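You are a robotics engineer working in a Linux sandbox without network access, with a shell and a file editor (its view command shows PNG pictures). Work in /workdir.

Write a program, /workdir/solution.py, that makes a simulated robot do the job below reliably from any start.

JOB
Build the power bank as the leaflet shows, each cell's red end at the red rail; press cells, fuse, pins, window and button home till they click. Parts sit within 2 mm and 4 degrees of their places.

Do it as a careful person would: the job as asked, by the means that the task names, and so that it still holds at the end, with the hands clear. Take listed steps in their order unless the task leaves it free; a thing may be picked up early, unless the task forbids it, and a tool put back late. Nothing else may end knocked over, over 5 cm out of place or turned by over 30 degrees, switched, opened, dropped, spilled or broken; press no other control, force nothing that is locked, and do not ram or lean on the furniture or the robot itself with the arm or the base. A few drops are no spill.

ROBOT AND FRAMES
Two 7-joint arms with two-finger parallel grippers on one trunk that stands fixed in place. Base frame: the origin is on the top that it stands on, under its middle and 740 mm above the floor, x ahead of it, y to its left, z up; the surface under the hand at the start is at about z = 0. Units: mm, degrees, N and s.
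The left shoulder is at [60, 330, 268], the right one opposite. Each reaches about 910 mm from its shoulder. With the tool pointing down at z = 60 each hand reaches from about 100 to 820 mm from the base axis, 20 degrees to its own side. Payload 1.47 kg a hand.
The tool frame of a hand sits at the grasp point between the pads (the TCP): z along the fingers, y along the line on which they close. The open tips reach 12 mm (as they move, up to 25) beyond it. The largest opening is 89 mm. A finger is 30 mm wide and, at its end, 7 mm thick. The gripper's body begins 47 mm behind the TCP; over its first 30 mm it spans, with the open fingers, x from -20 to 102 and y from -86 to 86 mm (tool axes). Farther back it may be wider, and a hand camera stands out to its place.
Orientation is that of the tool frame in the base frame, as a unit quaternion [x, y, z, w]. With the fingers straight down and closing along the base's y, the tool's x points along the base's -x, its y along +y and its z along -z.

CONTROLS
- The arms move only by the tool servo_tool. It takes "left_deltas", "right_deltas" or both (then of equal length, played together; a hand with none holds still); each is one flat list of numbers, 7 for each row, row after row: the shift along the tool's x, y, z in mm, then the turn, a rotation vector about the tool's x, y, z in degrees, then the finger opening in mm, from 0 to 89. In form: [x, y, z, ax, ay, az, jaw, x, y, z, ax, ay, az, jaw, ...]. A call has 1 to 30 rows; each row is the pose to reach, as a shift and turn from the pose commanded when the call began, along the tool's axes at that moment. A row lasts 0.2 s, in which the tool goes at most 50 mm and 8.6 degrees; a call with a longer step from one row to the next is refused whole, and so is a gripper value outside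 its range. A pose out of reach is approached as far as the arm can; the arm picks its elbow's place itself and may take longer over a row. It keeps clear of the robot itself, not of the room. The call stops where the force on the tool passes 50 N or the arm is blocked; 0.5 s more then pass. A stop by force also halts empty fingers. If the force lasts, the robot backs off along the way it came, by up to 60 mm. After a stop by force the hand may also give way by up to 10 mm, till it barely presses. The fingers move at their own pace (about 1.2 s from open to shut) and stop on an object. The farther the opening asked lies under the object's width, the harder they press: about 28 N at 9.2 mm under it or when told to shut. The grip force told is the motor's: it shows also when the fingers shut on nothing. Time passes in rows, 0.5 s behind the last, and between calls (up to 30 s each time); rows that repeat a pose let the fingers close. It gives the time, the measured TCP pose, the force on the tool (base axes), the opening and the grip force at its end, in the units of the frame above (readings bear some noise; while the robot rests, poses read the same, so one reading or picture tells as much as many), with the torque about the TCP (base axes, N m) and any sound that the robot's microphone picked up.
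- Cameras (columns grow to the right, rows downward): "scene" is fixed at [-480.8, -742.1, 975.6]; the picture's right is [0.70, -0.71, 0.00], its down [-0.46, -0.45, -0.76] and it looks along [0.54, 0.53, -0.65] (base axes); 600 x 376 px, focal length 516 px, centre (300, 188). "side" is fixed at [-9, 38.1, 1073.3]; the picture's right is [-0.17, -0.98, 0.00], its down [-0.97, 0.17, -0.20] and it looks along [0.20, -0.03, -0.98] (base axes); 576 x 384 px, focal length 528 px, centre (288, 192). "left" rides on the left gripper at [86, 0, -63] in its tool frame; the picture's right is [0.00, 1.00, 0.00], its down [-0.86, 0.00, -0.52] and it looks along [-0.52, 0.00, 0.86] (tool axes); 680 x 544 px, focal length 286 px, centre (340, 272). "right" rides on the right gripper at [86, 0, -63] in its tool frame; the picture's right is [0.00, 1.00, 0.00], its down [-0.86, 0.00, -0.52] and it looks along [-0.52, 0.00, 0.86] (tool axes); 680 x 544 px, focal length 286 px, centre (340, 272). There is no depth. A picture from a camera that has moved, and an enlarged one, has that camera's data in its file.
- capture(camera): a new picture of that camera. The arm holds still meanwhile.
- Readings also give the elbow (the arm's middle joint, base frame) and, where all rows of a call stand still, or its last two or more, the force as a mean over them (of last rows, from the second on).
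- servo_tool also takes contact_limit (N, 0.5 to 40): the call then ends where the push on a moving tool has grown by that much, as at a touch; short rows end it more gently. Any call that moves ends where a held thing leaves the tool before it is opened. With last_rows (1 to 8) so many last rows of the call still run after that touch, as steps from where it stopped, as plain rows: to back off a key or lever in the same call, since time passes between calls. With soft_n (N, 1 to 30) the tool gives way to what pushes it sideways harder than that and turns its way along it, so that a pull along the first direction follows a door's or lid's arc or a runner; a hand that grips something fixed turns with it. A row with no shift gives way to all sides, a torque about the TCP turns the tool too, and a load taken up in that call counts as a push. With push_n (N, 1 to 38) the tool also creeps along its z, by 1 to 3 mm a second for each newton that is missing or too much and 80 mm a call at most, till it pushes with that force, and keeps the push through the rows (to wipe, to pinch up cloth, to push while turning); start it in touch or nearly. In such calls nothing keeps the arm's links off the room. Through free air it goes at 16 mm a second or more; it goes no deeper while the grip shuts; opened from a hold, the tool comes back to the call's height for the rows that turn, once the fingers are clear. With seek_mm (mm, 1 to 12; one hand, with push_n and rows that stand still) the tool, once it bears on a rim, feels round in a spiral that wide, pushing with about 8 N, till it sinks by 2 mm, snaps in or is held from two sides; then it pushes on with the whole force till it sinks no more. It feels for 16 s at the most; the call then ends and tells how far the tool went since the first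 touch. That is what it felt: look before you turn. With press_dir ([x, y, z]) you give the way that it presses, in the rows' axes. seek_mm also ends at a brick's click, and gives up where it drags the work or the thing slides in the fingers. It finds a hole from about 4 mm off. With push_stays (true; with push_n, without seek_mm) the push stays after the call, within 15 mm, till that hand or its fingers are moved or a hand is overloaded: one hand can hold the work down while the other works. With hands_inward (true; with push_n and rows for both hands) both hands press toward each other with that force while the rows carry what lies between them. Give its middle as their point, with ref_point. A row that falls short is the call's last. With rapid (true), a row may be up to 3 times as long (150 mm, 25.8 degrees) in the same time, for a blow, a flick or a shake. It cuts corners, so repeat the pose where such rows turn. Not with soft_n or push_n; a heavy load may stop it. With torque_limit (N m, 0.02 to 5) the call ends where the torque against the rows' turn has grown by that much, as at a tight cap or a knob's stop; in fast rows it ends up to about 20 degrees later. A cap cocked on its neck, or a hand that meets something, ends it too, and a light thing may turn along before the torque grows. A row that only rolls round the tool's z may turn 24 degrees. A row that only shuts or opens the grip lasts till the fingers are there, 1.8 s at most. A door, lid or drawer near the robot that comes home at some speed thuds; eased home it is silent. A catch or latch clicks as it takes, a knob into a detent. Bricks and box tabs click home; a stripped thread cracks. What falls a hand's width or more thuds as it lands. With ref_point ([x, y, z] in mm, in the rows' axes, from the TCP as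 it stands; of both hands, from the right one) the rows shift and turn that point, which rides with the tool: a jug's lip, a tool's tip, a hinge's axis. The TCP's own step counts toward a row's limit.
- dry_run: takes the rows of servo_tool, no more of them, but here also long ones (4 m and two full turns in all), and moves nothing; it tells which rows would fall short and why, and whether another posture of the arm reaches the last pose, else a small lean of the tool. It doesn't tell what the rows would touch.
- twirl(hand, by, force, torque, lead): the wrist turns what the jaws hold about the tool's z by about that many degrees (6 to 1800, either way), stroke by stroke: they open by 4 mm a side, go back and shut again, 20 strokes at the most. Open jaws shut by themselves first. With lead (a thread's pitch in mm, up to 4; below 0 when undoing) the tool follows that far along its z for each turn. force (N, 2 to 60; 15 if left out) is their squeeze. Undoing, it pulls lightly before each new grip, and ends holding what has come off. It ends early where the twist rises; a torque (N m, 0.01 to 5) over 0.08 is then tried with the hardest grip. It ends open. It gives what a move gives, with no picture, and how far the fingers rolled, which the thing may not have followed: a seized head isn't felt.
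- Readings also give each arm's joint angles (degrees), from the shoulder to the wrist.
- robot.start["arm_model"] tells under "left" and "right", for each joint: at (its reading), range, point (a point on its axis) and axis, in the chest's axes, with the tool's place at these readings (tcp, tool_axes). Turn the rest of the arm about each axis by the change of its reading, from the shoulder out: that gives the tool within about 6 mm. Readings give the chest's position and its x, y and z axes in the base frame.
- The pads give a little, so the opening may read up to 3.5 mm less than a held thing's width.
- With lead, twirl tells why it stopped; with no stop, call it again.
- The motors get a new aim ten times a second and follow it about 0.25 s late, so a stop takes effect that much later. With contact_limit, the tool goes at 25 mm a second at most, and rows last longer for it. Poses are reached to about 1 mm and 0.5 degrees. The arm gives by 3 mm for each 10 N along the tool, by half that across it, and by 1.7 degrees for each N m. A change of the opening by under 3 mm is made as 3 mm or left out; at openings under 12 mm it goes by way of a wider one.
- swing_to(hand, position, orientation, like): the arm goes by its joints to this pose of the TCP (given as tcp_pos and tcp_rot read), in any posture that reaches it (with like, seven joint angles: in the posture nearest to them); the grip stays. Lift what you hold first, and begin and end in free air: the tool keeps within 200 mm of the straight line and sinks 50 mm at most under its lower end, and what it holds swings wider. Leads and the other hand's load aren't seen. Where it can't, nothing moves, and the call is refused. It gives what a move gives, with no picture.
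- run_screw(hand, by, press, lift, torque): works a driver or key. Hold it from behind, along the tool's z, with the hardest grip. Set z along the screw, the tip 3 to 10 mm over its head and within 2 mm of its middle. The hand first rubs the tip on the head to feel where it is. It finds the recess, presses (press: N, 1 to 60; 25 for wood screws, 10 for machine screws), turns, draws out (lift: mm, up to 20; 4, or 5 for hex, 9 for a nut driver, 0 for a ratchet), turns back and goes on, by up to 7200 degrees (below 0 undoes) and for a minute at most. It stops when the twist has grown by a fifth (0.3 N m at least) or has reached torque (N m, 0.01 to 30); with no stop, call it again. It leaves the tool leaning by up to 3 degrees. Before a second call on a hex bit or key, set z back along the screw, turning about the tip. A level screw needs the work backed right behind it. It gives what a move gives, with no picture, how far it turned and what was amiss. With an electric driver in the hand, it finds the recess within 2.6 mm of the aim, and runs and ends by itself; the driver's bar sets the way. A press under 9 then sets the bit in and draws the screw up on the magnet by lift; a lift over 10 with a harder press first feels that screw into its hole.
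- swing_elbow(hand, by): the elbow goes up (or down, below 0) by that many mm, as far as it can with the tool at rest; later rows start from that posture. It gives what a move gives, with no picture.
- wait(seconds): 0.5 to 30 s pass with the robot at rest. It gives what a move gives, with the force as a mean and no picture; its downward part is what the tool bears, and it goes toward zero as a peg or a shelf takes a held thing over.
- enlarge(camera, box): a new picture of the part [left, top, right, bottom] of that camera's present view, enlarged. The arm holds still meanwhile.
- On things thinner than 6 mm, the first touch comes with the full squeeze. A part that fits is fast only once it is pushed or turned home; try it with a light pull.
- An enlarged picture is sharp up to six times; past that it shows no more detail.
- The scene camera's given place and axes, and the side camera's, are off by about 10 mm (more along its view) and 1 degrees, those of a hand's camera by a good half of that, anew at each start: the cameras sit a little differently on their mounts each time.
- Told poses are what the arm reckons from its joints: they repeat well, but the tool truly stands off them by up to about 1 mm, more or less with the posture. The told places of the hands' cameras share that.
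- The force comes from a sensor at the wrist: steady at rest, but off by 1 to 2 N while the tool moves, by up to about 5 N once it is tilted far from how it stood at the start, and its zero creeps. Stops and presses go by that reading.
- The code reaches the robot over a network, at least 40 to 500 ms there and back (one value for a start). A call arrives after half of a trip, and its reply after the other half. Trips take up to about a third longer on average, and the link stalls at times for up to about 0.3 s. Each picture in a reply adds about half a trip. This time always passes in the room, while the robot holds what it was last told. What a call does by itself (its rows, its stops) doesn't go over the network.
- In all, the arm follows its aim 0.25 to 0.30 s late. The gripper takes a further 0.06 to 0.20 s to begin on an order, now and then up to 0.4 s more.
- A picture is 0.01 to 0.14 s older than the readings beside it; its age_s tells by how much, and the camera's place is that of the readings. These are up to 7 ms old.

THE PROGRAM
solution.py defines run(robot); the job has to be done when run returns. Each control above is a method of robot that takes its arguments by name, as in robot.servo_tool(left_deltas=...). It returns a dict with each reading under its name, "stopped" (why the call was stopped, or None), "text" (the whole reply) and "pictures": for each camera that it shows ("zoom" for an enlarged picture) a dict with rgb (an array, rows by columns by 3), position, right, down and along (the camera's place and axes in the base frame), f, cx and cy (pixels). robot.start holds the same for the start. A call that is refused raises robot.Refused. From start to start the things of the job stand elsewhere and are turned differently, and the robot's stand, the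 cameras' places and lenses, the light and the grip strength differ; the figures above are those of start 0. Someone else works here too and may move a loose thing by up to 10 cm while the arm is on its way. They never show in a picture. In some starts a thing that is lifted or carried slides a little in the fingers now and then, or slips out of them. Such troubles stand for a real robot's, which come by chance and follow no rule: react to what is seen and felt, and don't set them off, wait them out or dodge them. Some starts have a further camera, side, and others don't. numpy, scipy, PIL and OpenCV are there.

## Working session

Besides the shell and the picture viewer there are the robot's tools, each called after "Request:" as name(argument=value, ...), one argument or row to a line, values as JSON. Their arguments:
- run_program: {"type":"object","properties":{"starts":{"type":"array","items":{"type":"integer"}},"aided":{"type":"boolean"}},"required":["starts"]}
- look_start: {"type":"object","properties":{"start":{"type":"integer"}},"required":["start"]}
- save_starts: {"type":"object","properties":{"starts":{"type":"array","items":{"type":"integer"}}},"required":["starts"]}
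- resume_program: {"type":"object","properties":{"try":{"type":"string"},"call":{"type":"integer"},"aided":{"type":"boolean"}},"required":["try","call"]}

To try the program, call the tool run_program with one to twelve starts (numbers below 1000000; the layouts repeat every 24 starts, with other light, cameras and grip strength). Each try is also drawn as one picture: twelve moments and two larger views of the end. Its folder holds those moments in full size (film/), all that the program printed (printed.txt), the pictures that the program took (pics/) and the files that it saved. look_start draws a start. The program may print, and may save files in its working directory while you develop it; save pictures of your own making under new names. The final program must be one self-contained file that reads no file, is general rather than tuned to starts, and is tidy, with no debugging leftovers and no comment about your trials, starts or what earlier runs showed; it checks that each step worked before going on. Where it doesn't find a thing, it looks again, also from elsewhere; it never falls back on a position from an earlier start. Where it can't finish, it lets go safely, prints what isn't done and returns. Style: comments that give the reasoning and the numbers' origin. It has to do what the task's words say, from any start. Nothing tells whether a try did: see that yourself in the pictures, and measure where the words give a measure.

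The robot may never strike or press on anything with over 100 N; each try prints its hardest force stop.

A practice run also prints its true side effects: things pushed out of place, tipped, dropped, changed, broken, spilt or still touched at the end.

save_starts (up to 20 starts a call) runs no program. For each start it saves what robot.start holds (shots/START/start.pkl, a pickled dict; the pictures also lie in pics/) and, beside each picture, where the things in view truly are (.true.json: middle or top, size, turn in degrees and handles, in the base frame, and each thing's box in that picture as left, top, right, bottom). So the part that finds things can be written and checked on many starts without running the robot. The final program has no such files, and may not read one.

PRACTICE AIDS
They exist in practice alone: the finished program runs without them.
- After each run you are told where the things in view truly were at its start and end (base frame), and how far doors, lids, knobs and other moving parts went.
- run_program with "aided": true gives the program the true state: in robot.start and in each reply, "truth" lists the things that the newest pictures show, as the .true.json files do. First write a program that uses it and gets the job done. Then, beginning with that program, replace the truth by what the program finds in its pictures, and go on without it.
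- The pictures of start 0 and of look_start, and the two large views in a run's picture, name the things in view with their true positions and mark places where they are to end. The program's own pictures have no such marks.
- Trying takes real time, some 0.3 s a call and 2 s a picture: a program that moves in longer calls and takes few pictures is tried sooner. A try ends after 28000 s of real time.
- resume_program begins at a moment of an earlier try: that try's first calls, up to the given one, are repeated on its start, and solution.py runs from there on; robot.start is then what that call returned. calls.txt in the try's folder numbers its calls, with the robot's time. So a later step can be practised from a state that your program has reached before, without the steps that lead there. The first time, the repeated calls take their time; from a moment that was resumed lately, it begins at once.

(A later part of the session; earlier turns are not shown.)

```bash
cd /workdir; cat dev/arm.py; cat dev/util.py; cat dev/build.py
```

```text
#IMPORTS
from vis import *
#END

# The room, as the arms' spheres may use it. The left forearm starts almost against the side wall.
SIDE_WALL_Y, BACK_WALL_X = 492.0, 635.0
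SHELF_X, SHELF_Z = 415.0, 640.0
LEAFLET_FOOT_X, LEAFLET_LEAN, LEAFLET_TOP = 412.0, 0.55, 280.0
LEAFLET_Y = (-350.0, 240.0)
FIXTURES = [((0, 0, 0), (0, 0, 60), 52), ((-80, 0, 105), (55, 0, 105), 36), ((-10, 0, 110), (-330, 0, 900), 28),
            ((-300, -70, 900), (-300, 70, 900), 90), ((380, -570, 10), (330, -640, 10), 110)]    # mast, its head, cloth
PARKED = {'left': (0, -68, 8, 158, 0, 15), 'right': (6, -45, -50, 128, -5, 78)}      # joints 1 to 6, clear of the work
CLUTTER_TOP = 48.0                                                  # nothing on the table, the built bank too, is higher


class Failed(Exception):
    """A step that didn't work."""


def to_segment(points, a, b):
    a, b = np.asarray(a, float), np.asarray(b, float)
    t = np.clip((points - a) @ (b - a) / max((b - a) @ (b - a), 1e-9), 0, 1)
    return np.linalg.norm(points - a - t[..., None] * (b - a), axis=-1)


class Arm:
    """One arm: what it reads, where it has room, and how it gets there."""

    def __init__(self, rig, name):
        self.rig, self.name = rig, name
        self.chain = Chain(rig.robot.start, name)
        self.other = None
        self.jaw = 89.0
        self.load = []                                              # spheres round what the hand holds, in the tool frame
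        self.aim = self.T                                           # the pose last commanded
        self.parked = False
        self.random = np.random.default_rng(1)
        self.learn()

    def read(self, what):
        return np.array(self.rig.reply[f'{self.name}_{what}'], float)

    @property
    def T(self):
        return pose(Rotation.from_quat(self.read('tcp_rot')).as_matrix(), self.read('tcp_pos'))

    @property
    def q(self):
        return self.read('joint angles')

    @property
    def gap(self):
        return float(self.read('finger_gap'))

    def clearance(self, Q, floor=None, other=None, near=False):
        """The least room in mm that each posture leaves. The hand counts against the table only if a floor height is
        given, and not against the other hand if near. other: the other arm's posture, or False to leave it out."""
        C, r, link = self.chain.spheres(Q, self.jaw, self.load)
        x, y, z = C[..., 0], C[..., 1], C[..., 2]
        hand = link >= 7
        leaflet = np.maximum.reduce([(LEAFLET_FOOT_X + LEAFLET_LEAN * z - x) / np.hypot(1, LEAFLET_LEAN),
                                     z - LEAFLET_TOP, LEAFLET_Y[0] - y, y - LEAFLET_Y[1]])
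        shelf = np.hypot(np.maximum(SHELF_X - x, 0), np.maximum(SHELF_Z - z, 0))
        table = np.where(hand, 1e3 if floor is None else z - floor + 15, z - 35)
        if floor is None:
            leaflet = np.where(link == 8, 1e3, leaflet + 15 * hand)
        room = [SIDE_WALL_Y - y, BACK_WALL_X - x, leaflet, shelf, table]
        room += [to_segment(C, a, b) - radius for a, b, radius in FIXTURES]
        least = (np.minimum.reduce(room) - r)[:, link > 0].min(axis=1)
        i, j = np.nonzero((link[:, None] - link >= 3) & (link != 5) | (link[:, None] >= 7) & (link == 5))
        least = np.minimum(least, (np.linalg.norm(C[:, i] - C[:, j], axis=2) - r[i] - r[j]).min(axis=1))
        # swing_to strays from a posture whose upper arm leans far back under an open elbow, so those count as tight
        Q = np.atleast_2d(Q)
        least = np.minimum(least, 14 + 3 * np.maximum(Q[:, 1] + 58, Q[:, 3] - 146))
        if other is not False:
            D, s, their = self.other.chain.spheres(self.other.q if other is None else other, self.other.jaw, self.other.load)
            apart = np.sqrt(np.maximum((C ** 2).sum(2)[..., None] + (D[0] ** 2).sum(1) - 2 * C @ D[0].T, 0)) - r[:, None] - s
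            if near:
                apart[:, (link[:, None] >= 7) & (their >= 7) & ((link[:, None] == 8) | (their == 8))] = 1e3
            least = np.minimum(least, apart.min(axis=(1, 2)))
        return least

    def strain(self, Q, **how):
        """What speaks against each posture: little room, a joint near its end, a stretched elbow, a folded-back wrist."""
        room = self.clearance(Q, **how)
        slack = np.minimum(Q - self.chain.low, self.chain.high - Q).min(axis=1)
        cost = 3 * np.maximum(40 - room, 0) + 3 * np.maximum(20 - slack, 0) + 2 * np.maximum(35 - Q[:, 3], 0)
        return np.where(room > 8, cost + 1.5 * np.maximum(20 - np.abs(Q[:, 5]), 0) + 15 * (Q[:, 5] < 0), np.inf)

    def learn(self, n=5000):
        """Gather postures with room all round, with the tool over the table and pointing down or up to 60 degrees off."""
        draw = self.random.uniform
        z = unit(np.column_stack([draw(-1.2, 1.2, (n, 2)) * draw(0, 1, (n, 1)) ** 0.5, -np.ones(n)]))
        T = np.array([frame(x, z, p) for x, z, p in zip(draw(-1, 1, (n, 3)), z, draw((60, -480, 20), (470, 470, 330), (n, 3)))])
        seeds = draw((-90, -70, -120, 50, -170, -80, -90), (140, 80, 120, 170, 170, 140, 90), (n, 7))
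        Q, _ = self.chain.solve(T, seeds, rounds=25, margin=10)
        self.known = Q[np.concatenate([self.clearance(part, other=False) for part in np.array_split(Q, 10)]) > 10]
        self.known[:, 6] = 0

    def seeds(self, poses, n):
        """For each pose n known postures that come near it, with the last joint rolled to suit."""
        _, A, p, R = self.chain.forward(self.known)
        off = np.linalg.norm(poses[:, None, :3, 3] - p, axis=2) + 200 * np.linalg.norm(poses[:, None, :3, 2] - R[:, :, 2], axis=2)
        near = np.argsort(off * self.random.uniform(1, 1.8, off.shape), axis=1)[:, :n]
        x = np.einsum('knij,ki->knj', R[near], poses[:, :3, 0])
        Q = self.known[near]
        Q[..., 6] = np.degrees(np.arctan2(x[..., 1], x[..., 0])) * np.sign(A[0, 6] @ R[0, :, 2])
        return Q.reshape(-1, 7)

    def postures(self, options, tries=16, start=None, **how):
        """For several runs of poses: the postures at a run's first pose from which the tool can be servoed through the
        rest, best first, as (costs, which run, postures). start: the posture that the arm comes from."""
        options = np.asarray(options)
        start = self.q if start is None else start
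        run = np.repeat(np.arange(len(options)), tries)
        seeds = self.seeds(options[:, -1], tries)
        seeds[::tries] = start
        Q, ok = self.chain.solve(options[run, -1], seeds, rounds=25, margin=7)
        Q, run, cost = Q[ok], run[ok], np.zeros(ok.sum())
        for k in reversed(range(options.shape[1])):
            if len(Q):
                before = Q
                Q, ok = self.chain.solve(options[run, k], Q, rounds=15)
                cost = np.maximum(cost, self.strain(Q, **how))
                ok &= (np.abs(Q - before).max(axis=1) < 45) & np.isfinite(cost)
                Q, run, cost = Q[ok], run[ok], cost[ok]
        cost = cost + np.abs(Q - start) @ (1, 1, 0.7, 1, 0.6, 0.6, 0.25) / 6
        order = np.argsort(cost)
        return cost[order], run[order], Q[order]

    def free(self, a, b, floor, need=14):
        n = int(np.abs(b - a).max() / 4) + 2
        room = self.clearance(np.linspace(a, b, n), floor)
        t = np.linspace(0, np.abs(b - a).max(), n)
        # an end that is tighter than asked may be left and reached, but not made tighter
        allowed = np.minimum(need, np.minimum(room[0] - 1 + 0.1 * t, room[-1] - 1 + 0.1 * t[::-1]))
        return bool((room >= allowed).all())

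    def route(self, goal, floor):
        """Postures to go through, joint-straight, from here to the goal: two trees of random steps grown till they meet."""
        start = self.q
        if self.free(start, goal, floor):
            return [goal]
        trees = [[(start, None)], [(goal, None)]]
        for k in range(1200):
            grown, facing = trees[k % 2], trees[1 - k % 2]
            aim = self.random.uniform(self.chain.low + 8, self.chain.high - 8)
            if k % 5:
                aim = np.clip(start + (goal - start) * self.random.random() + self.random.normal(0, 8 + k / 8, 7),
                              self.chain.low + 8, self.chain.high - 8)
            i = int(np.argmin([np.linalg.norm(q - aim) for q, _ in grown]))
            q = grown[i][0] + (aim - grown[i][0]) * min(1, 60 / np.linalg.norm(aim - grown[i][0]))
            if self.clearance(q, floor)[0] < 14 or not self.free(grown[i][0], q, floor):
                continue
            grown.append((q, i))
            j = int(np.argmin([np.linalg.norm(p - q) for p, _ in facing]))
            if not self.free(q, facing[j][0], floor):
                continue
            halves = []
            for tree, i in zip(trees, (len(grown) - 1, j) if k % 2 == 0 else (j, len(grown) - 1)):
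                halves.append([])
                while i is not None:
                    halves[-1].append(tree[i][0])
                    i = tree[i][1]
            path, short = halves[0][::-1] + halves[1], []
            while len(path) > 1:
                i = next((i for i in range(len(path) - 1, 1, -1) if self.free(path[0], path[i], floor)), 1)
                path = path[i:]
                short.append(path[0])
            return short
        return None

    def swing(self, q, T=None):
        """Go joint-straight to q, in pieces short enough that the tool stays near a straight line, as swing_to asks."""
        start = self.q
        for pieces in range(1, 12):
            _, _, p, _ = self.chain.forward(np.linspace(start, q, 8 * pieces + 1))
            parts = [p[8 * k: 8 * k + 9] for k in range(pieces)]
            if all(to_segment(s, s[0], s[-1]).max() < 120 and s[:, 2].min() > min(s[0, 2], s[-1, 2]) - 30 for s in parts):
                break
        for k in range(1, pieces + 1):
            via = start + (q - start) * k / pieces
            aim = T if k == pieces and T is not None else self.chain.pose_of(via)
            self.parked = False
            reply = self.rig.call('swing_to', hand=self.name, position=aim[:3, 3].tolist(),
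                                  orientation=Rotation.from_matrix(aim[:3, :3]).as_quat().tolist(), like=via.tolist())
            self.aim = aim if distance(self.T, aim) < 2 and angle_between(self.T, aim) < 1 else self.T
            if np.abs(self.q - via).max() > 8: print('SWING OFF', self.name, np.round(via), self.q - np.round(via))  #DEV
            if reply['stopped']:
                raise Failed(f"the {self.name} arm was stopped: {reply['stopped']}")

    def servo(self, poses, jaw=None, **options):
        if jaw is not None:
            self.jaw = float(np.clip(jaw, 0, 89))
        back, rows = inv(self.aim), []
        for T in poses:
            step = back @ T
            rows += [*step[:3, 3], *Rotation.from_matrix(step[:3, :3]).as_rotvec(degrees=True), self.jaw]
        self.parked = self.parked and distance(poses[-1], self.aim) < 1
        reply = self.rig.call('servo_tool', **{self.name + '_deltas': [float(v) for v in rows]}, **options)
        self.aim = self.T if reply['stopped'] or 'push_n' in options else poses[-1]
        return reply

    def steps(self, A, B, step):
        n = int(np.clip(np.ceil(max(distance(A, B) / step, angle_between(A, B) / 7)), 1, 30))
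        return [between(A, B, k / n) for k in range(1, n + 1)]

    def line(self, T, jaw=None, step=25.0, **options):
        return self.servo(self.steps(self.aim, T, step), jaw, **options)

    def set_jaw(self, jaw):
        return self.servo([self.aim], jaw)

    def foresee(self, poses):
        """The postures that servoing through these poses leads to: the servo moves the joints as little as it can."""
        Q, A = [self.q], self.aim
        for B in poses:
            for T in self.steps(A, B, 30):
                q, ok = self.chain.solve(T, Q[-1], rounds=8)
                if not ok[0] or np.abs(q[0] - Q[-1]).max() > 20:
                    return None
                Q.append(q[0])
            A = B
        return np.array(Q[1:])

    def lowest(self, T):
        """The height of the lowest point of the fingers and their load, with the tool at T."""
        spheres = [((x, y * (self.jaw / 2 + 7), tip_reach(self.jaw)), 0) for x in (-16, 16) for y in (-1, 1)] + self.load
        return min(apply(T, centre)[2] - radius for centre, radius in spheres)

    def travel(self, poses, posture=None, **how):
        """Bring the tool to the first of these poses, in a posture from which it can be servoed through the rest: in a
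        straight line where that leaves room, else by the joints."""
        costs, _, Q = self.postures([poses], tries=40, **how)
        if posture is not None:
            Q = np.vstack([posture, Q])
        elif distance(self.aim, poses[0]) < 650:
            way = self.foresee(poses)
            if way is not None and self.strain(way, **how).max() < min(costs[0] if len(costs) else 1e3, 45) + 25:
                if not self.line(poses[0], step=30, **self.rig.wary)['stopped']:
                    return
                raise Failed(f'the {self.name} arm was stopped on its way')
        for q in Q[:4]:
            path = self.route(q, CLUTTER_TOP + 8)
            if path is not None:
                for via in path:
                    self.swing(via, poses[0] if via is path[-1] else None)
                return
        raise Failed(f'no way for the {self.name} arm')

    def rise(self, height=CLUTTER_TOP + 12):
        """Lift the hand straight up till it is above everything on the table."""
        missing = height - self.lowest(self.aim)
        if missing > 1:
            self.line(shift(z=missing) @ self.aim)

    def park(self):
        if not self.parked:
            self.rise()
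            goal = np.r_[PARKED[self.name], np.clip(self.q[6], -150, 150)]
            path = self.route(goal, CLUTTER_TOP + 8)
            if path is None:
                raise Failed(f'no way to park the {self.name} arm')
            for via in path:
                self.swing(via)
            self.parked = True


def tip_reach(gap):
    """How far the finger tips reach beyond the TCP: they ride on 55 mm links, and reach 12 mm when wide open."""
    return np.sqrt(55.0 ** 2 - (gap / 2 - 9.035) ** 2) - 30.04


class Rig:
    """The robot with its two arms and its latest readings."""

    def __init__(self, robot, kind=Arm):
        self.robot, self.reply, self.wary = robot, robot.start, {}
        self.left, self.right = self.arms = kind(self, 'left'), kind(self, 'right')
        self.left.other, self.right.other = self.right, self.left

    def call(self, control, **arguments):
        try:
            reply = getattr(self.robot, control)(**arguments)
        except self.robot.Refused as refusal:
            raise Failed(f'{control} was refused: {refusal}') from None
        if 'left_tcp_pos' in reply:
            self.reply = reply
        return reply
import pickle,time,builtins
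np.set_printoptions(precision=2,suppress=True,linewidth=200)
def save(name,pic):
    pickle.dump(pic,open(name+'.pkl','wb')); cv2.imwrite(name+'.png',pic['rgb'][...,::-1])
KNOWN=('clock','left_','right_','chest','left joints','right joints')
def brief(r,h,tag=''):
    t=[l for l in r['text'].split('\n') if not l.startswith(KNOWN)]
    print(tag,round(r['clock'],1),h,r[h+'_tcp_pos'],'F',r[h+'_force'],'gap',r[h+'_finger_gap'],r[h+'_finger_force'],t or '')
def snap(arm,name,box=None):
    r=arm.rig.call('capture',camera=arm.name) if box is None else arm.rig.call('enlarge',camera=arm.name,box=[int(b) for b in box])
    p=dict(r['pictures'][arm.name if box is None else 'zoom']); p['T']=arm.T; p['gap']=arm.gap; p['hand']=arm.name; p['oT']=arm.other.T; p['ogap']=arm.other.gap; save(name,p); return p
_log=open('log.txt','w')
def print(*a,**k): builtins.print(*a,**k,file=_log,flush=True)
CAM=pose(np.array([[0,1,0],[-0.857,0,-0.515],[-0.515,0,0.857]]).T,(86,0,-63))
def zoomon(arm,name,P,mm):
    c=apply(inv(arm.T@CAM),P); u,v=340+286*c[0]/c[2],272+286*c[1]/c[2]; w=min(680,max(114,286*mm/c[2])); h=w*0.8
    u=np.clip(u,w/2,680-w/2); v=np.clip(v,h/2,544-h/2)
    return snap(arm,name,[u-w/2,v-h/2,u+w/2,v+h/2])
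def viewpose(P,yaw,tilt,dist,v=-0.2,u=0):
    """tool pose whose camera sees P at that distance, a bit above the picture's middle"""
    R=down(yaw,tilt); d=apply(CAM,unit([u,v,1])*dist); return pose(R,np.array(P,float)-R@d)
import sys,re
out=''
for f in sys.argv[1:]:
    s=open(f'/workdir/dev/{f}.py').read()
    s=re.sub(r'#IMPORTS.*?#END\n','',s,flags=re.S)
    out+=s+'\n\n'
open('/workdir/solution.py','w').write(out)
```

```bash
cd /workdir; cat dev/x1.py dev/dv.py dev/meas.py dev/m_case.py dev/m_fing.py dev/m_joint.py dev/fake.py dev/dry.py dev/mont.py truth.py
```

```text
def run(robot):
    rig=Rig(robot); L,R=rig.left,rig.right
    L.travel([pose(down(0,0),(350,330,330))]); out=[]
    def test(a,q):
        T=a.chain.pose_of(q); before=a.q
        try: r=rig.call('swing_to',hand=a.name,position=T[:3,3].tolist(),orientation=Rotation.from_matrix(T[:3,:3]).as_quat().tolist(),like=q.tolist())
        except Failed as e: print(q,'REFUSED',str(e)[:200]); return
        a.aim=a.T; out.append((a.name,before,q,a.q,r['stopped'])); pickle.dump(out,open('drift.pkl','wb'))
    rng=np.random.default_rng(1)
    for a,N in ((R,130),(L,50)):
        n=0
        if a is L: R.park()
        for q in a.known[rng.permutation(len(a.known))]:
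            q=q.copy(); q[6]=rng.uniform(-165,165)
            if a.clearance(q,floor=110)[0]>(30 if a is R else 50) and a.free(a.q,q,80,25):
                _,_,p,_=a.chain.forward(np.linspace(a.q,q,20))
                if to_segment(p,p[0],p[-1]).max()<120 and p[:,2].min()>min(p[0,2],p[-1,2])-30 and np.abs(q-a.q)[:6].max()<90:
                    test(a,q); n+=1
                    if n%10==0: test(a,a.q)
            if n==N: break
import sys,glob,pickle
sys.path.insert(0,'/workdir/dev')
from vis import *
np.set_printoptions(precision=2,suppress=True,linewidth=200)
def load(f): return pickle.load(open(f,'rb'))
MOUNT=pose(np.column_stack([EY,turn(EY,-31.14)@-EX,turn(EY,-31.14)@EZ]),(86.2,0,-62.7))
def told(p): return pose(Rotation.from_matrix(np.array([p['right'],p['down'],p['along']]).T).as_matrix(),p['position'])
def tool(p):
    T=told(p)@inv(MOUNT); T[:3,3]=p['T'][:3,3]; return T
def overlay(pic,things,scale=1,col=(255,0,255),spacing=0.7):
    im=cv2.resize(pic.rgb,None,fx=scale,fy=scale,interpolation=cv2.INTER_CUBIC) if scale!=1 else pic.rgb.copy()
    for i,(solids,T) in enumerate(things):
        w,px,n,k=visible_outline(pic,solids,T,spacing,[t for j,t in enumerate(things) if j!=i])
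        for u in (px+0.5)*scale-0.5:
            im[int(round(u[1])),int(round(u[0]))]=col
    return im
def show(ims,cols=3,f='/tmp/a.png'):
    h=max(i.shape[0] for i in ims); w=max(i.shape[1] for i in ims)
    rows=-(-len(ims)//cols); W=np.zeros((rows*h,cols*w,3),np.uint8)
    for k,i in enumerate(ims): W[k//cols*h:k//cols*h+i.shape[0],k%cols*w:k%cols*w+i.shape[1]]=i
    cv2.imwrite(f,W[...,::-1])
from dv import *
def hit(pic,solids,T,reach,alts,screens=()):
    A,off,w,piece=edge_terms(pic,solids,T,reach,screens)
    g=A[:,:3]@T[:3,:3]; J=np.zeros((len(w),len(alts)))
    for i,alt in enumerate(alts):
        for k in set(piece):
            if alt[k].points.shape!=solids[k].points.shape or np.abs(alt[k].points.sum(0)-solids[k].points.sum(0)).max()+abs((alt[k].points**2).sum()-(solids[k].points**2).sum())>1e-6:
                m=piece==k; J[m,i]=((g[m]@alt[k].points.T).max(1)-(g[m]@solids[k].points.T).max(1))/0.05
    return A,J,off,w
def cam_link(Tc,origin):
    R=Tc[:3,:3]; d=origin-Tc[:3,3]
    return -np.block([[R,np.cross(R.T,d).T],[np.zeros((3,3)),R]])
class Var:
    def __init__(s,T,prior): s.T=s.T0=T; s.prior=prior
class View:
    def __init__(s,make,obj,mount,shots,rigid=False,screens=()):
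        s.make,s.obj,s.mount,s.shots,s.rigid,s.screens=make,obj,mount,shots,rigid,screens; s.pics=[Picture(p,np.eye(4)) for p in shots]; s.slack=np.zeros(6)
    def pose(s): return tool(s.shots[0]) if s.obj is None else moved(s.obj.T,s.slack)
    def draw(s,P,i=0,scale=1): return overlay(s.pics[i],[(s.make(P),s.pose())],scale,spacing=0.4)
def measure(P,names,views,reaches=(3,2,1.5,1,.8,.6,.6,.5),sd=1.5,verbose=True):
    P=dict(P); P0=dict(P); n=len(names); V=[]
    for v in views:
        for x in (v.obj,v.mount):
            if x is not None and not any(x is y for y in V): V.append(x)
    at={id(x):n+6*i for i,x in enumerate(V)}; N=n+6*len(V)
    for reach in reaches:
        cache={}; terms=[]; prior=np.zeros((N,N)); drift=np.zeros(N)
        prior[:n,:n]=np.eye(n)/sd**2; drift[:n]=[P[k]-P0[k] for k in names]
        for x in V: o=at[id(x)]; prior[o:o+6,o:o+6]=x.prior; drift[o:o+6]=offset_of(x.T,x.T0) if not getattr(x,'cam',0) else offset_of(inv(x.T0)@x.T,np.eye(4))
        for v in views:
            if v.make not in cache:
                class Spy(dict):
                    used=set()
                    def __getitem__(s,k): s.used.add(k); return dict.__getitem__(s,k)
                sp=Spy(P); solids=v.make(sp); cache[v.make]=solids,[v.make({**P,k:P[k]+0.05}) if k in sp.used else solids for k in names]
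            solids,alts=cache[v.make]; rows=[]; T=v.pose()
            for p,pic in zip(v.shots,v.pics):
                pic.T=(T if v.obj is None else tool(p))@v.mount.T; A,J,off,w=hit(pic,solids,T,reach,alts,v.screens)
                F=np.zeros((len(w),N)); F[:,:n]=J
                if v.obj is not None: o=at[id(v.obj)]; F[:,o:o+6]=A
                o=at[id(v.mount)]; F[:,o:o+6]=A@cam_link(pic.T,T[:3,3]); rows.append((F,A*(v.obj is not None),off,w))
            terms.append([np.concatenate(x) for x in zip(*rows)])
        step,own=solve_edges(terms,prior,drift,np.array([v.slack for v in views]),reach/2)
        for i,k in enumerate(names): P[k]+=step[i]
        for x in V:
            d=step[at[id(x)]:][:6]; x.T=x.T@moved(np.eye(4),d) if getattr(x,'cam',0) else moved(x.T,d)
        for v,d in zip(views,own): v.slack=v.slack+d
    if verbose:
        print({k:round(float(P[k]),2) for k in names})
        for x in V:
            if getattr(x,'cam',0):
                if x.prior[0,0]<100: print(' mount',(x.T-MOUNT)[:3,3],Rotation.from_matrix(MOUNT[:3,:3].T@x.T[:3,:3]).as_rotvec(degrees=True))
            else: print(' T',x.T[:3,3],Rotation.from_matrix(x.T[:3,:3]).as_euler('ZYX',degrees=True),'slack',np.std([v.slack[:3] for v in views if v.obj is x],axis=0))
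    return P
def Mount(T=MOUNT,free=True):
    m=Var(T,stiffness(10,2) if free else stiffness(1e-3,1e-4)); m.cam=1; return m
from meas import *
P=dict(x0=-72.5,pitch=22.2,yp=22,ym=-18.5,fl=4.5,hx=96.5,hy=28,hr=3,top=14,fx=86,L=104,W=41,r0=-84.5,r1=50.5,ry0=34,ry1=38,rz=22,
 ux=68,uy=9.5,ul=12.5,uw=5,uz=12,sl=7.3,sw=1,pl=6,pw=1.1,ml=3.2,mw=1.5,px0=-85,px1=51,py0=10,py1=27,pr=1.2,pz=25,dz=12,dw=1.1,wx0=82,wx1=85,wz=15,lz=8,b0=-32,b1=2,t0=17,t1=34,lx=54)
CK=list(P)
def make(P):
    globals().update({k:P[k] for k in CK}); S=[]
    for k in range(6):
        x=x0+pitch*k
        S+=[box((x-pl,x+pl),(yp-pw,yp+pw),(fl-.05,fl),'white'),box((x-pw,x+pw),(yp-pl,yp+pl),(fl-.05,fl),'white'),box((x-ml,x+ml),(ym-mw,ym+mw),(fl-.05,fl),'white')]
    for k in range(7):
        x=x0+pitch*(k-.5); S.append(box((x-dw,x+dw),(-34,34),(3,dz),'any' if FULL else None,bevel=.4))
    for a in(-1,1):
        S.append(box((a*fx,a*L),(-W,W),(0,top),'grey',bevel=.3,corner=3))
        S.append(box((-fx,fx),(a*(W-3),a*W),(0,top),'grey',bevel=.3,weight=0.3))
        S.append(box((r0,r1),(a*ry0,a*ry1),(3,rz),'red' if a>0 else None,bevel=.5))
        for b in(-1,1): S.append(rod(hr,(top,top+.03),'black',at=(a*hx,b*hy)))
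        for x in(px0,px1):
            for y in(py0,py1): S.append(box((x-pr,x+pr),(a*y-pr,a*y+pr),(10,pz),'any' if FULL else None,bevel=.4))
    S+=[box((ux-ul,ux+ul),(uy-uw,uy+uw),(uz-.05,uz),'white',corner=1),box((ux-sl,ux+sl),(uy-sw,uy+sw),(uz,uz+.03),'any')]
    S+=[box((wx0,wx1),(-35,35),(3,wz),'any' if FULL else None,bevel=.4)]
    c='any' if FULL else None
    S+=[box((lx,wx0),(y,y+d),(3,lz),c,bevel=.4) for y,d in((b0,-2),(b1,2),(t0,-2),(t1,2))]+[box((lx-2,lx),(-35,35),(3,lz),c,bevel=.4)]
    return S
FULL=False
from meas import *
import functools
F=dict(fw=15,pw_=14,pin=1.2,pt=2,ft=7,rib=17,rt=12,rw=15,g0=0,t89=0,t0=0,back=37)
def tip_of(gap):
    s=(35.465-(89-gap)/2)/55; return 12+55*np.sqrt(1-s*s)-42.04
@functools.cache
def fingers(gap):
    def make(P):
        tip=tip_of(gap)+P['t0']+(P['t89']-P['t0'])*(gap/89)**2; h=gap/2+P['g0']; S=[]
        for a in(-1,1):
            S+=[box((-P['fw'],P['fw']),(a*(h+P['pt']),a*(h+P['ft'])),(tip-P['back'],tip),'black',bevel=.3),
                box((-P['pw_'],P['pw_']),(a*h,a*(h+P['pt']+1)),(tip-P['back']+1,tip-P['pin']),'black',bevel=.6),
                box((-P['rw'],P['rw']),(a*(h+P['ft']-1),a*(h+P['rt'])),(tip-P['back'],tip-P['rib']),'black',bevel=.3),
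                box((-15,17),(a*(h+5),a*(h+20)),(tip-70,tip-P['back']+5))]
        return S
    return make
def render(pic,solids,T,scale=1):
    m=np.zeros(pic.size[::-1],np.uint8)
    for s in solids:
        if s.colour: cv2.fillConvexPoly(m,cv2.convexHull((pic.project(apply(T,s.points))*16).astype(np.int32)),1,shift=4)
    return m
def coarse(p):
    """tips from the dark mask"""
    pic=Picture(p,MOUNT); dark=cv2.morphologyEx((pic.like('black')>.5).astype(np.uint8),cv2.MORPH_OPEN,np.ones((7,7)))
    n,lab=cv2.connectedComponents(dark); tips=[]
    for sl in (slice(0,340),slice(340,680)):
        ids=set(lab[-3,sl][:200] if sl.start==0 else lab[-3,sl][-200:])-{0}; m=np.isin(lab,list(ids)); m2=np.zeros_like(m); m2[:,sl]=m[:,sl]
        v,u=np.nonzero(m2); top=v<v.min()+3; tips.append((u[top].mean(),v.min()))
    tips=np.array(tips); want=np.array([(15,a*(p['gap']/2+4.5),tip_of(p['gap'])) for a in(-1,1)])
    rays=pic.rays(tips); A=np.vstack([np.eye(3)-np.outer(r,r) for r in unit(rays)]); b=np.concatenate([(np.eye(3)-np.outer(r,r))@w for r,w in zip(unit(rays),want)])
    return pose(MOUNT[:3,:3],np.linalg.lstsq(A,b,rcond=None)[0])
if __name__=='__main__':
    views=[]; M={}
    for s in (0,2,3):
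        L=lambda n: load(f'/workdir/runs/007_start{s}/left_{n}.pkl')
        M[s]=Mount(coarse(L('f89'))); print((M[s].T-MOUNT)[:3,3],[L(n)['gap'] for n in ('f89','f89a','f40','f14','f0')])
        for ns in (('f89','f89a','f89b'),('f40a',),('f14a',),('f0a',)):
            views.append(View(fingers(L(ns[0])['gap']),None,M[s],[L(n) for n in ns]))
    measure(F,[],views,reaches=(3,2,1.5))
    F=measure(F,'pw_ pin pt ft rib rt rw g0 t89'.split(),views,reaches=(2,2,1.5,1,.8,.6,.5,.4))
    show([views[4].draw(F,1)]+[views[k].draw(F) for k in (5,6,7)],2)
    pickle.dump((F,{s:m.T for s,m in M.items()}),open('fing1.pkl','wb'))
from meas import *
import m_case,m_fing,json
from m_fing import fingers,coarse
P={**m_case.P,**m_fing.F,'fw':16,'pw_':15,'pin':1.5,'rib':10,'rw':7.5,'rt':13.5}
fv=[];cv=[]; M={};C={}
for s in (0,2,3):
    L=lambda n,h='left': load(f'/workdir/runs/007_start{s}/{h}_{n}.pkl')
    M[s]=Mount(coarse(L('f89')))
    for ns in (('f89','f89a','f89b'),('f40a',),('f14a',)):
        fv.append(View(fingers(L(ns[0])['gap']),None,M[s],[L(n) for n in ns]))
    t=[t for f in glob.glob(f'/workdir/shots/{s}/pics/*.true.json') for t in json.load(open(f))['things'] if t['name']=='power bank case'][0]
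    C[s]=Var(pose(turn(EZ,t['yaw']),(*t['centre'][:2],0)),stiffness((2,2,1),(.01,.01,2)))
    for f in sorted(glob.glob(f'/workdir/runs/007_start{s}/left_case?.pkl')): cv.append(View(m_case.make,C[s],M[s],[load(f)]))
measure(P,[],fv,reaches=(3,2,1.5,1,.6))
measure(P,[],fv+cv,reaches=(2,2,1.5))
K='x0 pitch yp ym fl hx hy hr top r0 r1 ry0 ry1 rz ux uy ul uw uz sl sw pl pw ml mw fw pt ft rib rt g0 t89 t0'.split()
P=measure(P,K,fv+cv,reaches=(1.5,1.5,1.5,1,.8,.6,.5,.5))
pickle.dump((P,{s:m.T for s,m in M.items()}),open('joint1.pkl','wb'))
show([fv[3].draw(P,1),fv[4].draw(P)]+[cv[k].draw(P) for k in (8,10)],2)
import pickle,json,glob,numpy as np
from arm import *
np.set_printoptions(precision=1,suppress=True,linewidth=200)
class Fake:
    class Refused(Exception): pass
    def __init__(s,n=0):
        s.start=pickle.load(open(f'/workdir/shots/{n}/start.pkl','rb')); s.state=dict(s.start); s.ch={h:Chain(s.start,h) for h in('left','right')}; s.calls=0
        s.start['truth']=[t for f in glob.glob(f'/workdir/shots/{n}/pics/*.true.json') for t in json.load(open(f))['things']]
        s.state.update(stopped=None,text='')
    def put(s,h,q):
        T=s.ch[h].pose_of(q); s.state=dict(s.state); s.state.update({h+'_tcp_pos':T[:3,3],h+'_tcp_rot':Rotation.from_matrix(T[:3,:3]).as_quat(),h+'_joint angles':q}); s.calls+=1; return s.state
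    def swing_to(s,hand,position,orientation,like):
        q,ok=s.ch[hand].solve(pose(Rotation.from_quat(orientation).as_matrix(),position),like); assert ok[0]; s.state['clock']+=4; return s.put(hand,q[0])
    def servo_tool(s,**k):
        for h in s.ch:
            if h+'_deltas' in k:
                q=np.array(s.state[h+'_joint angles']); T=s.ch[h].pose_of(q)
                for r in np.reshape(k[h+'_deltas'],(-1,7)):
                    q,ok=s.ch[h].solve(T@pose(Rotation.from_rotvec(r[3:6],degrees=True).as_matrix(),r[:3]),q); q=q[0]; s.state['clock']+=.2
                s.state[h+'_finger_gap']=r[6]; s.put(h,q)
        return s.state
    def capture(s,camera): return s.state
    def enlarge(s,camera,box): return {**s.state,'pictures':{'zoom':s.state['pictures'][camera]}}
import sys,os,runpy
from fake import *
os.makedirs('/tmp/dry',exist_ok=True); os.chdir('/tmp/dry')
try: runpy.run_path('/workdir/solution.py')['run'](Fake(int(sys.argv[1]) if len(sys.argv)>1 else 2))
finally: print(open('log.txt').read())
import sys,cv2,numpy as np
# mont.py out cols scale files...  (suffix :r rotates 180)
out,cols,sc=sys.argv[1],int(sys.argv[2]),float(sys.argv[3])
ims=[]
for f in sys.argv[4:]:
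    r=f.endswith(':r'); im=cv2.imread(f[:-2] if r else f)
    if r: im=im[::-1,::-1]
    im=cv2.resize(im,None,fx=sc,fy=sc,interpolation=cv2.INTER_AREA if sc<1 else cv2.INTER_CUBIC); ims.append(im)
h=max(i.shape[0] for i in ims); w=max(i.shape[1] for i in ims)
rows=-(-len(ims)//cols); W=np.zeros((rows*h,cols*w,3),np.uint8)
for k,i in enumerate(ims): W[k//cols*h:k//cols*h+i.shape[0],k%cols*w:k%cols*w+i.shape[1]]=i
cv2.imwrite(out,W)
import json,glob,sys
for s in range(24):
    seen={}
    for f in glob.glob(f'shots/{s}/pics/*.true.json'):
        for t in json.load(open(f))['things']:
            seen[(t['name'],tuple(t['centre']))]=t
    print('== start',s, [f.split('_')[-1][:-4] for f in glob.glob(f'shots/{s}/pics/*.png')])
    for k in sorted(seen):
        t=seen[k]; print('  ',t['name'],t['centre'],t['size'],'yaw',t['yaw'],'tilt',t['tilt'],t['foot_top_z'],{a:b for a,b in t.items() if a not in('name','centre','size','yaw','tilt','foot_top_z','box')} or '')
```

View /workdir/start0/pics/000_side.png

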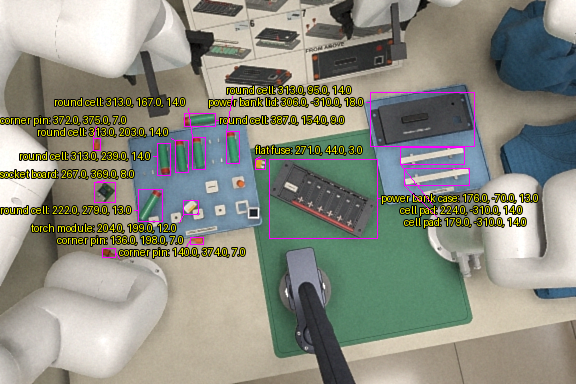

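View /workdir/start0/pics/000_scene.png

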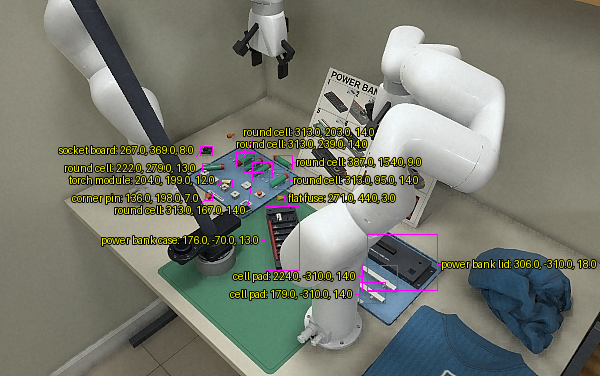

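```bash
cd /workdir; ls runs runs/008_start2 runs/013_start2 runs/003* runs/004*; python3 truth.py | head -60
```

```text
runs:
003_start0
004_start0
005_start0
006_start1
007_start0
007_start2
007_start3
008_start2
009_start2
010_start2
010_start5
011_start2
011_start5
012_start2
013_start2
013_start5
014_start2

runs/003_start0:
calls.txt
case.pkl
case.png
case_z.pkl
case_z.png
film
film.png
leaf.pkl
leaf.png
leaf_a.pkl
leaf_a.png
leaf_b.pkl
leaf_b.png
pics
printed.txt
solution.py
tray.pkl
tray.png
tray_z.pkl
tray_z.png

runs/004_start0:
calls.txt
film
film.png
leaf.pkl
leaf.png
leaf0.pkl
leaf0.png
leaf1.pkl
leaf1.png
leaf2.pkl
leaf2.png
leaf3.pkl
leaf3.png
pics
printed.txt
room0.pkl
room0.png
room1.pkl
room1.png
room2.pkl
room2.png
scene.pkl
scene.png
solution.py

runs/008_start2:
board1.pkl
board1.png
but0.pkl
but0.png
but1.pkl
but1.png
ca0.pkl
ca0.png
ca1.pkl
ca1.png
ca2.pkl
ca2.png
ca3.pkl
ca3.png
ca4.pkl
ca4.png
ca5.pkl
ca5.png
calls.txt
cb0.pkl
cb0.png
cb1.pkl
cb1.png
cb2.pkl
cb2.png
cb3.pkl
cb3.png
cb4.pkl
cb4.png
cb5.pkl
cb5.png
cw0.pkl
cw0.png
cw1.pkl
cw1.png
cw2.pkl
cw2.png
cw3.pkl
cw3.png
cw4.pkl
cw4.png
cw5.pkl
cw5.png
film
film.png
fuse0.pkl
fuse0.png
fuse1.pkl
fuse1.png
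fuse2.pkl
fuse2.png
la0.pkl
la0.png
la1.pkl
la1.png
la2.pkl
la2.png
la3.pkl
la3.png
left_bg.pkl
left_bg.png
log.txt
lw0.pkl
lw0.png
lw1.pkl
lw1.png
lw2.pkl
lw2.png
lw3.pkl
lw3.png
pics
printed.txt
pw0.pkl
pw0.png
pw1.pkl
pw1.png
pw2.pkl
pw2.png
pw3.pkl
pw3.png
right_bg.pkl
right_bg.png
solution.py
ta0.pkl
ta0.png
ta1.pkl
ta1.png
ta2.pkl
ta2.png
ta3.pkl
ta3.png
ta4.pkl
ta4.png
tb0.pkl
tb0.png
tb1.pkl
tb1.png
tb2.pkl
tb2.png
tb3.pkl
tb3.png
tb4.pkl
tb4.png
torch1.pkl
torch1.png
torch3.pkl
torch3.png
tw0.pkl
tw0.png
tw1.pkl
tw1.png
tw2.pkl
tw2.png
tw3.pkl
tw3.png
tw4.pkl
tw4.png
win0.pkl
win0.png
win1.pkl
win1.png
win2.pkl
win2.png
win3.pkl
win3.png

runs/013_start2:
calls.txt
film
film.png
left_case0.pkl
left_case0.png
left_case1.pkl
left_case1.png
left_case2.pkl
left_case2.png
left_case3.pkl
left_case3.png
left_f20.pkl
left_f20.png
left_f89.pkl
left_f89.png
left_f89a.pkl
left_f89a.png
left_f89b.pkl
left_f89b.png
left_s0.pkl
left_s0.png
left_s0_0.pkl
left_s0_0.png
left_s0_1.pkl
left_s0_1.png
left_s0_2.pkl
left_s0_2.png
left_s0_3.pkl
left_s0_3.png
left_s1.pkl
left_s1.png
left_s1_0.pkl
left_s1_0.png
left_s1_1.pkl
left_s1_1.png
left_s1_2.pkl
left_s1_2.png
left_s1_3.pkl
left_s1_3.png
left_s2.pkl
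left_s2.png
left_s2_0.pkl
left_s2_0.png
left_s2_1.pkl
left_s2_1.png
left_s2_2.pkl
left_s2_2.png
left_s2_3.pkl
left_s2_3.png
log.txt
pics
printed.txt
solution.py
== start 0 ['scene', 'left', 'right', 'side']
   cell pad [179.0, -310.0, 14.0] [134.0, 12.0, 5.0] yaw -90.0 tilt 0 [11.0, 16.0] 
   cell pad [224.0, -310.0, 14.0] [134.0, 12.0, 5.0] yaw -90.0 tilt 0 [11.0, 16.0] 
   corner pin [136.0, 198.0, 7.0] [14.0, 14.0, 25.0] yaw 167.0 tilt 90 [-3.0, 16.0] 
   corner pin [140.0, 374.0, 7.0] [14.0, 14.0, 25.0] yaw -119.0 tilt 90 [0.0, 14.0] 
   corner pin [372.0, 375.0, 7.0] [14.0, 14.0, 25.0] yaw 74.0 tilt 90 [0.0, 14.0] 
   flat fuse [271.0, 44.0, 3.0] [19.0, 5.0, 19.0] yaw 157.0 tilt 90 [0.0, 5.0] 
   power bank case [176.0, -70.0, 13.0] [208.0, 82.0, 25.0] yaw 54.0 tilt 0 [0.0, 25.0] 
   power bank lid [306.0, -310.0, 18.0] [208.0, 82.0, 27.0] yaw -90.0 tilt 0 [4.0, 31.0] 
   round cell [222.0, 279.0, 13.0] [18.0, 65.0, 18.0] yaw -128.0 tilt 11 [2.0, 24.0] 
   round cell [313.0, 95.0, 14.0] [18.0, 65.0, 18.0] yaw -90.0 tilt 0 [5.0, 23.0] 
   round cell [313.0, 167.0, 14.0] [18.0, 65.0, 18.0] yaw -90.0 tilt 0 [5.0, 23.0] 
   round cell [313.0, 203.0, 14.0] [18.0, 65.0, 18.0] yaw -90.0 tilt 0 [5.0, 23.0] 
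   round cell [313.0, 239.0, 14.0] [18.0, 65.0, 18.0] yaw 90.0 tilt 0 [5.0, 23.0] 
   round cell [387.0, 154.0, 9.0] [18.0, 65.0, 18.0] yaw -1.0 tilt 34 [-4.0, 22.0] 
   socket board [267.0, 369.0, 8.0] [26.0, 32.0, 15.0] yaw -138.0 tilt 0 [0.0, 15.0] 
   torch module [204.0, 199.0, 12.0] [26.0, 16.0, 15.0] yaw 125.0 tilt 0 [4.0, 19.0] 
== start 1 ['scene', 'left', 'right', 'side']
   cell pad [183.0, -312.0, 14.0] [134.0, 12.0, 5.0] yaw -90.0 tilt 0 [11.0, 16.0] 
   cell pad [228.0, -312.0, 14.0] [134.0, 12.0, 5.0] yaw -90.0 tilt 0 [11.0, 16.0] 
   corner pin [140.0, 204.0, 10.0] [14.0, 14.0, 25.0] yaw 144.0 tilt 113 [-2.0, 23.0] 
   corner pin [253.0, 164.0, 11.0] [14.0, 14.0, 25.0] yaw 172.0 tilt 90 [4.0, 18.0] 
   corner pin [261.0, 359.0, 7.0] [14.0, 14.0, 25.0] yaw 88.0 tilt 90 [-1.0, 15.0] 
   flat fuse [272.0, 6.0, 3.0] [19.0, 5.0, 19.0] yaw 108.0 tilt 90 [0.0, 5.0] 
   power bank case [197.0, -123.0, 13.0] [208.0, 82.0, 25.0] yaw -8.0 tilt 0 [0.0, 25.0] 
   power bank lid [310.0, -312.0, 18.0] [208.0, 82.0, 27.0] yaw -90.0 tilt 0 [4.0, 31.0] 
   round cell [313.0, 95.0, 14.0] [18.0, 65.0, 18.0] yaw -90.0 tilt 0 [5.0, 23.0] 
   round cell [313.0, 131.0, 14.0] [18.0, 65.0, 18.0] yaw 90.0 tilt 0 [5.0, 23.0] 
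   round cell [313.0, 167.0, 14.0] [18.0, 65.0, 18.0] yaw -90.0 tilt 0 [5.0, 23.0] 
   round cell [313.0, 203.0, 14.0] [18.0, 65.0, 18.0] yaw -90.0 tilt 0 [5.0, 23.0] 
   round cell [313.0, 275.0, 14.0] [18.0, 65.0, 18.0] yaw -90.0 tilt 0 [5.0, 23.0] 
   round cell [340.0, 331.0, 9.0] [18.0, 65.0, 18.0] yaw 73.0 tilt 0 [0.0, 18.0] 
   socket board [171.0, 393.0, 8.0] [26.0, 32.0, 15.0] yaw -129.0 tilt 0 [0.0, 15.0] 
   torch module [216.0, 266.0, 12.0] [26.0, 16.0, 15.0] yaw 81.0 tilt 0 [4.0, 19.0] 
== start 2 ['scene', 'left', 'right', 'side']
   cell pad [191.0, -307.0, 14.0] [134.0, 12.0, 5.0] yaw -89.0 tilt 0 [11.0, 16.0] 
   cell pad [236.0, -306.0, 14.0] [134.0, 12.0, 5.0] yaw -89.0 tilt 0 [11.0, 16.0] 
   corner pin [180.0, 295.0, 11.0] [14.0, 14.0, 25.0] yaw 131.0 tilt 90 [4.0, 18.0] 
   corner pin [187.0, 275.0, 18.0] [14.0, 14.0, 25.0] yaw -125.0 tilt 0 [5.0, 30.0] 
   corner pin [216.0, 305.0, 11.0] [14.0, 14.0, 25.0] yaw -89.0 tilt 93 [4.0, 19.0] 
   flat fuse [292.0, -56.0, 3.0] [19.0, 5.0, 19.0] yaw -19.0 tilt 90 [0.0, 5.0] 
   power bank case [213.0, -70.0, 13.0] [208.0, 82.0, 25.0] yaw -90.0 tilt 0 [0.0, 25.0] 
   power bank lid [318.0, -304.0, 18.0] [208.0, 82.0, 27.0] yaw -89.0 tilt 0 [4.0, 31.0] 
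   round cell [313.0, 95.0, 14.0] [18.0, 65.0, 18.0] yaw -90.0 tilt 0 [5.0, 23.0] 
   round cell [313.0, 131.0, 14.0] [18.0, 65.0, 18.0] yaw 90.0 tilt 0 [5.0, 23.0] 
   round cell [313.0, 167.0, 14.0] [18.0, 65.0, 18.0] yaw -90.0 tilt 0 [5.0, 23.0] 
   round cell [313.0, 203.0, 14.0] [18.0, 65.0, 18.0] yaw -90.0 tilt 0 [5.0, 23.0] 
   round cell [313.0, 239.0, 14.0] [18.0, 65.0, 18.0] yaw 90.0 tilt 0 [5.0, 23.0] 
   round cell [335.0, 386.0, 9.0] [18.0, 65.0, 18.0] yaw 168.0 tilt 0 [0.0, 18.0] 
   socket board [193.0, 397.0, 8.0] [26.0, 32.0, 15.0] yaw -101.0 tilt 0 [0.0, 15.0] 
   torch module [238.0, 350.0, 8.0] [26.0, 16.0, 15.0] yaw 31.0 tilt 0 [0.0, 15.0] 
== start 3 ['scene', 'left', 'right', 'side']
   cell pad [183.0, -312.0, 14.0] [134.0, 12.0, 5.0] yaw -90.0 tilt 0 [11.0, 16.0] 
   cell pad [228.0, -312.0, 14.0] [134.0, 12.0, 5.0] yaw -90.0 tilt 0 [11.0, 16.0] 
   corner pin [150.0, 297.0, 11.0] [14.0, 14.0, 25.0] yaw -52.0 tilt 93 [3.0, 20.0] 
   corner pin [227.0, 318.0, 7.0] [14.0, 14.0, 25.0] yaw 89.0 tilt 90 [-1.0, 15.0] 
   corner pin [359.0, 245.0, 11.0] [14.0, 14.0, 25.0] yaw 173.0 tilt 91 [4.0, 18.0] 
   flat fuse [291.0, -34.0, 3.0] [19.0, 5.0, 19.0] yaw -92.0 tilt 90 [0.0, 5.0] 
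   power bank case [192.0, -67.0, 13.0] [208.0, 82.0, 25.0] yaw -105.0 tilt 0 [0.0, 25.0] 
   power bank lid [310.0, -312.0, 18.0] [208.0, 82.0, 27.0] yaw -90.0 tilt 0 [4.0, 31.0] Traceback (most recent call last):
  File "/workdir/truth.py", line 9, in <module>
    t=seen[k]; print('  ',t['name'],t['centre'],t['size'],'yaw',t['yaw'],'tilt',t['tilt'],t['foot_top_z'],{a:b for a,b in t.items() if a not in('name','centre','size','yaw','tilt','foot_top_z','box')} or '')
               ~~~~~^^^^^^^^^^^^^^^^^^^^^^^^^^^^^^^^^^^^^^^^^^^^^^^^^^^^^^^^^^^^^^^^^^^^^^^^^^^^^^^^^^^^^^^^^^^^^^^^^^^^^^^^^^^^^^^^^^^^^^^^^^^^^^^^^^^^^^^^^^^^^^^^^^^^^^^^^^^^^^^^^^^^^^^^^^^^^^^^^^^^^^^^^^^
BrokenPipeError: [Errno 32] Broken pipe
```

```bash
cd /workdir; python3 dev/mont.py /tmp/a.png 2 1 runs/004_start0/leaf0.png runs/004_start0/leaf1.png runs/004_start0/leaf2.png runs/004_start0/leaf3.png; python3 dev/mont.py /tmp/b.png 3 0.75 runs/008_start2/c[ab][0-5].png
```

```text
(no output)
```

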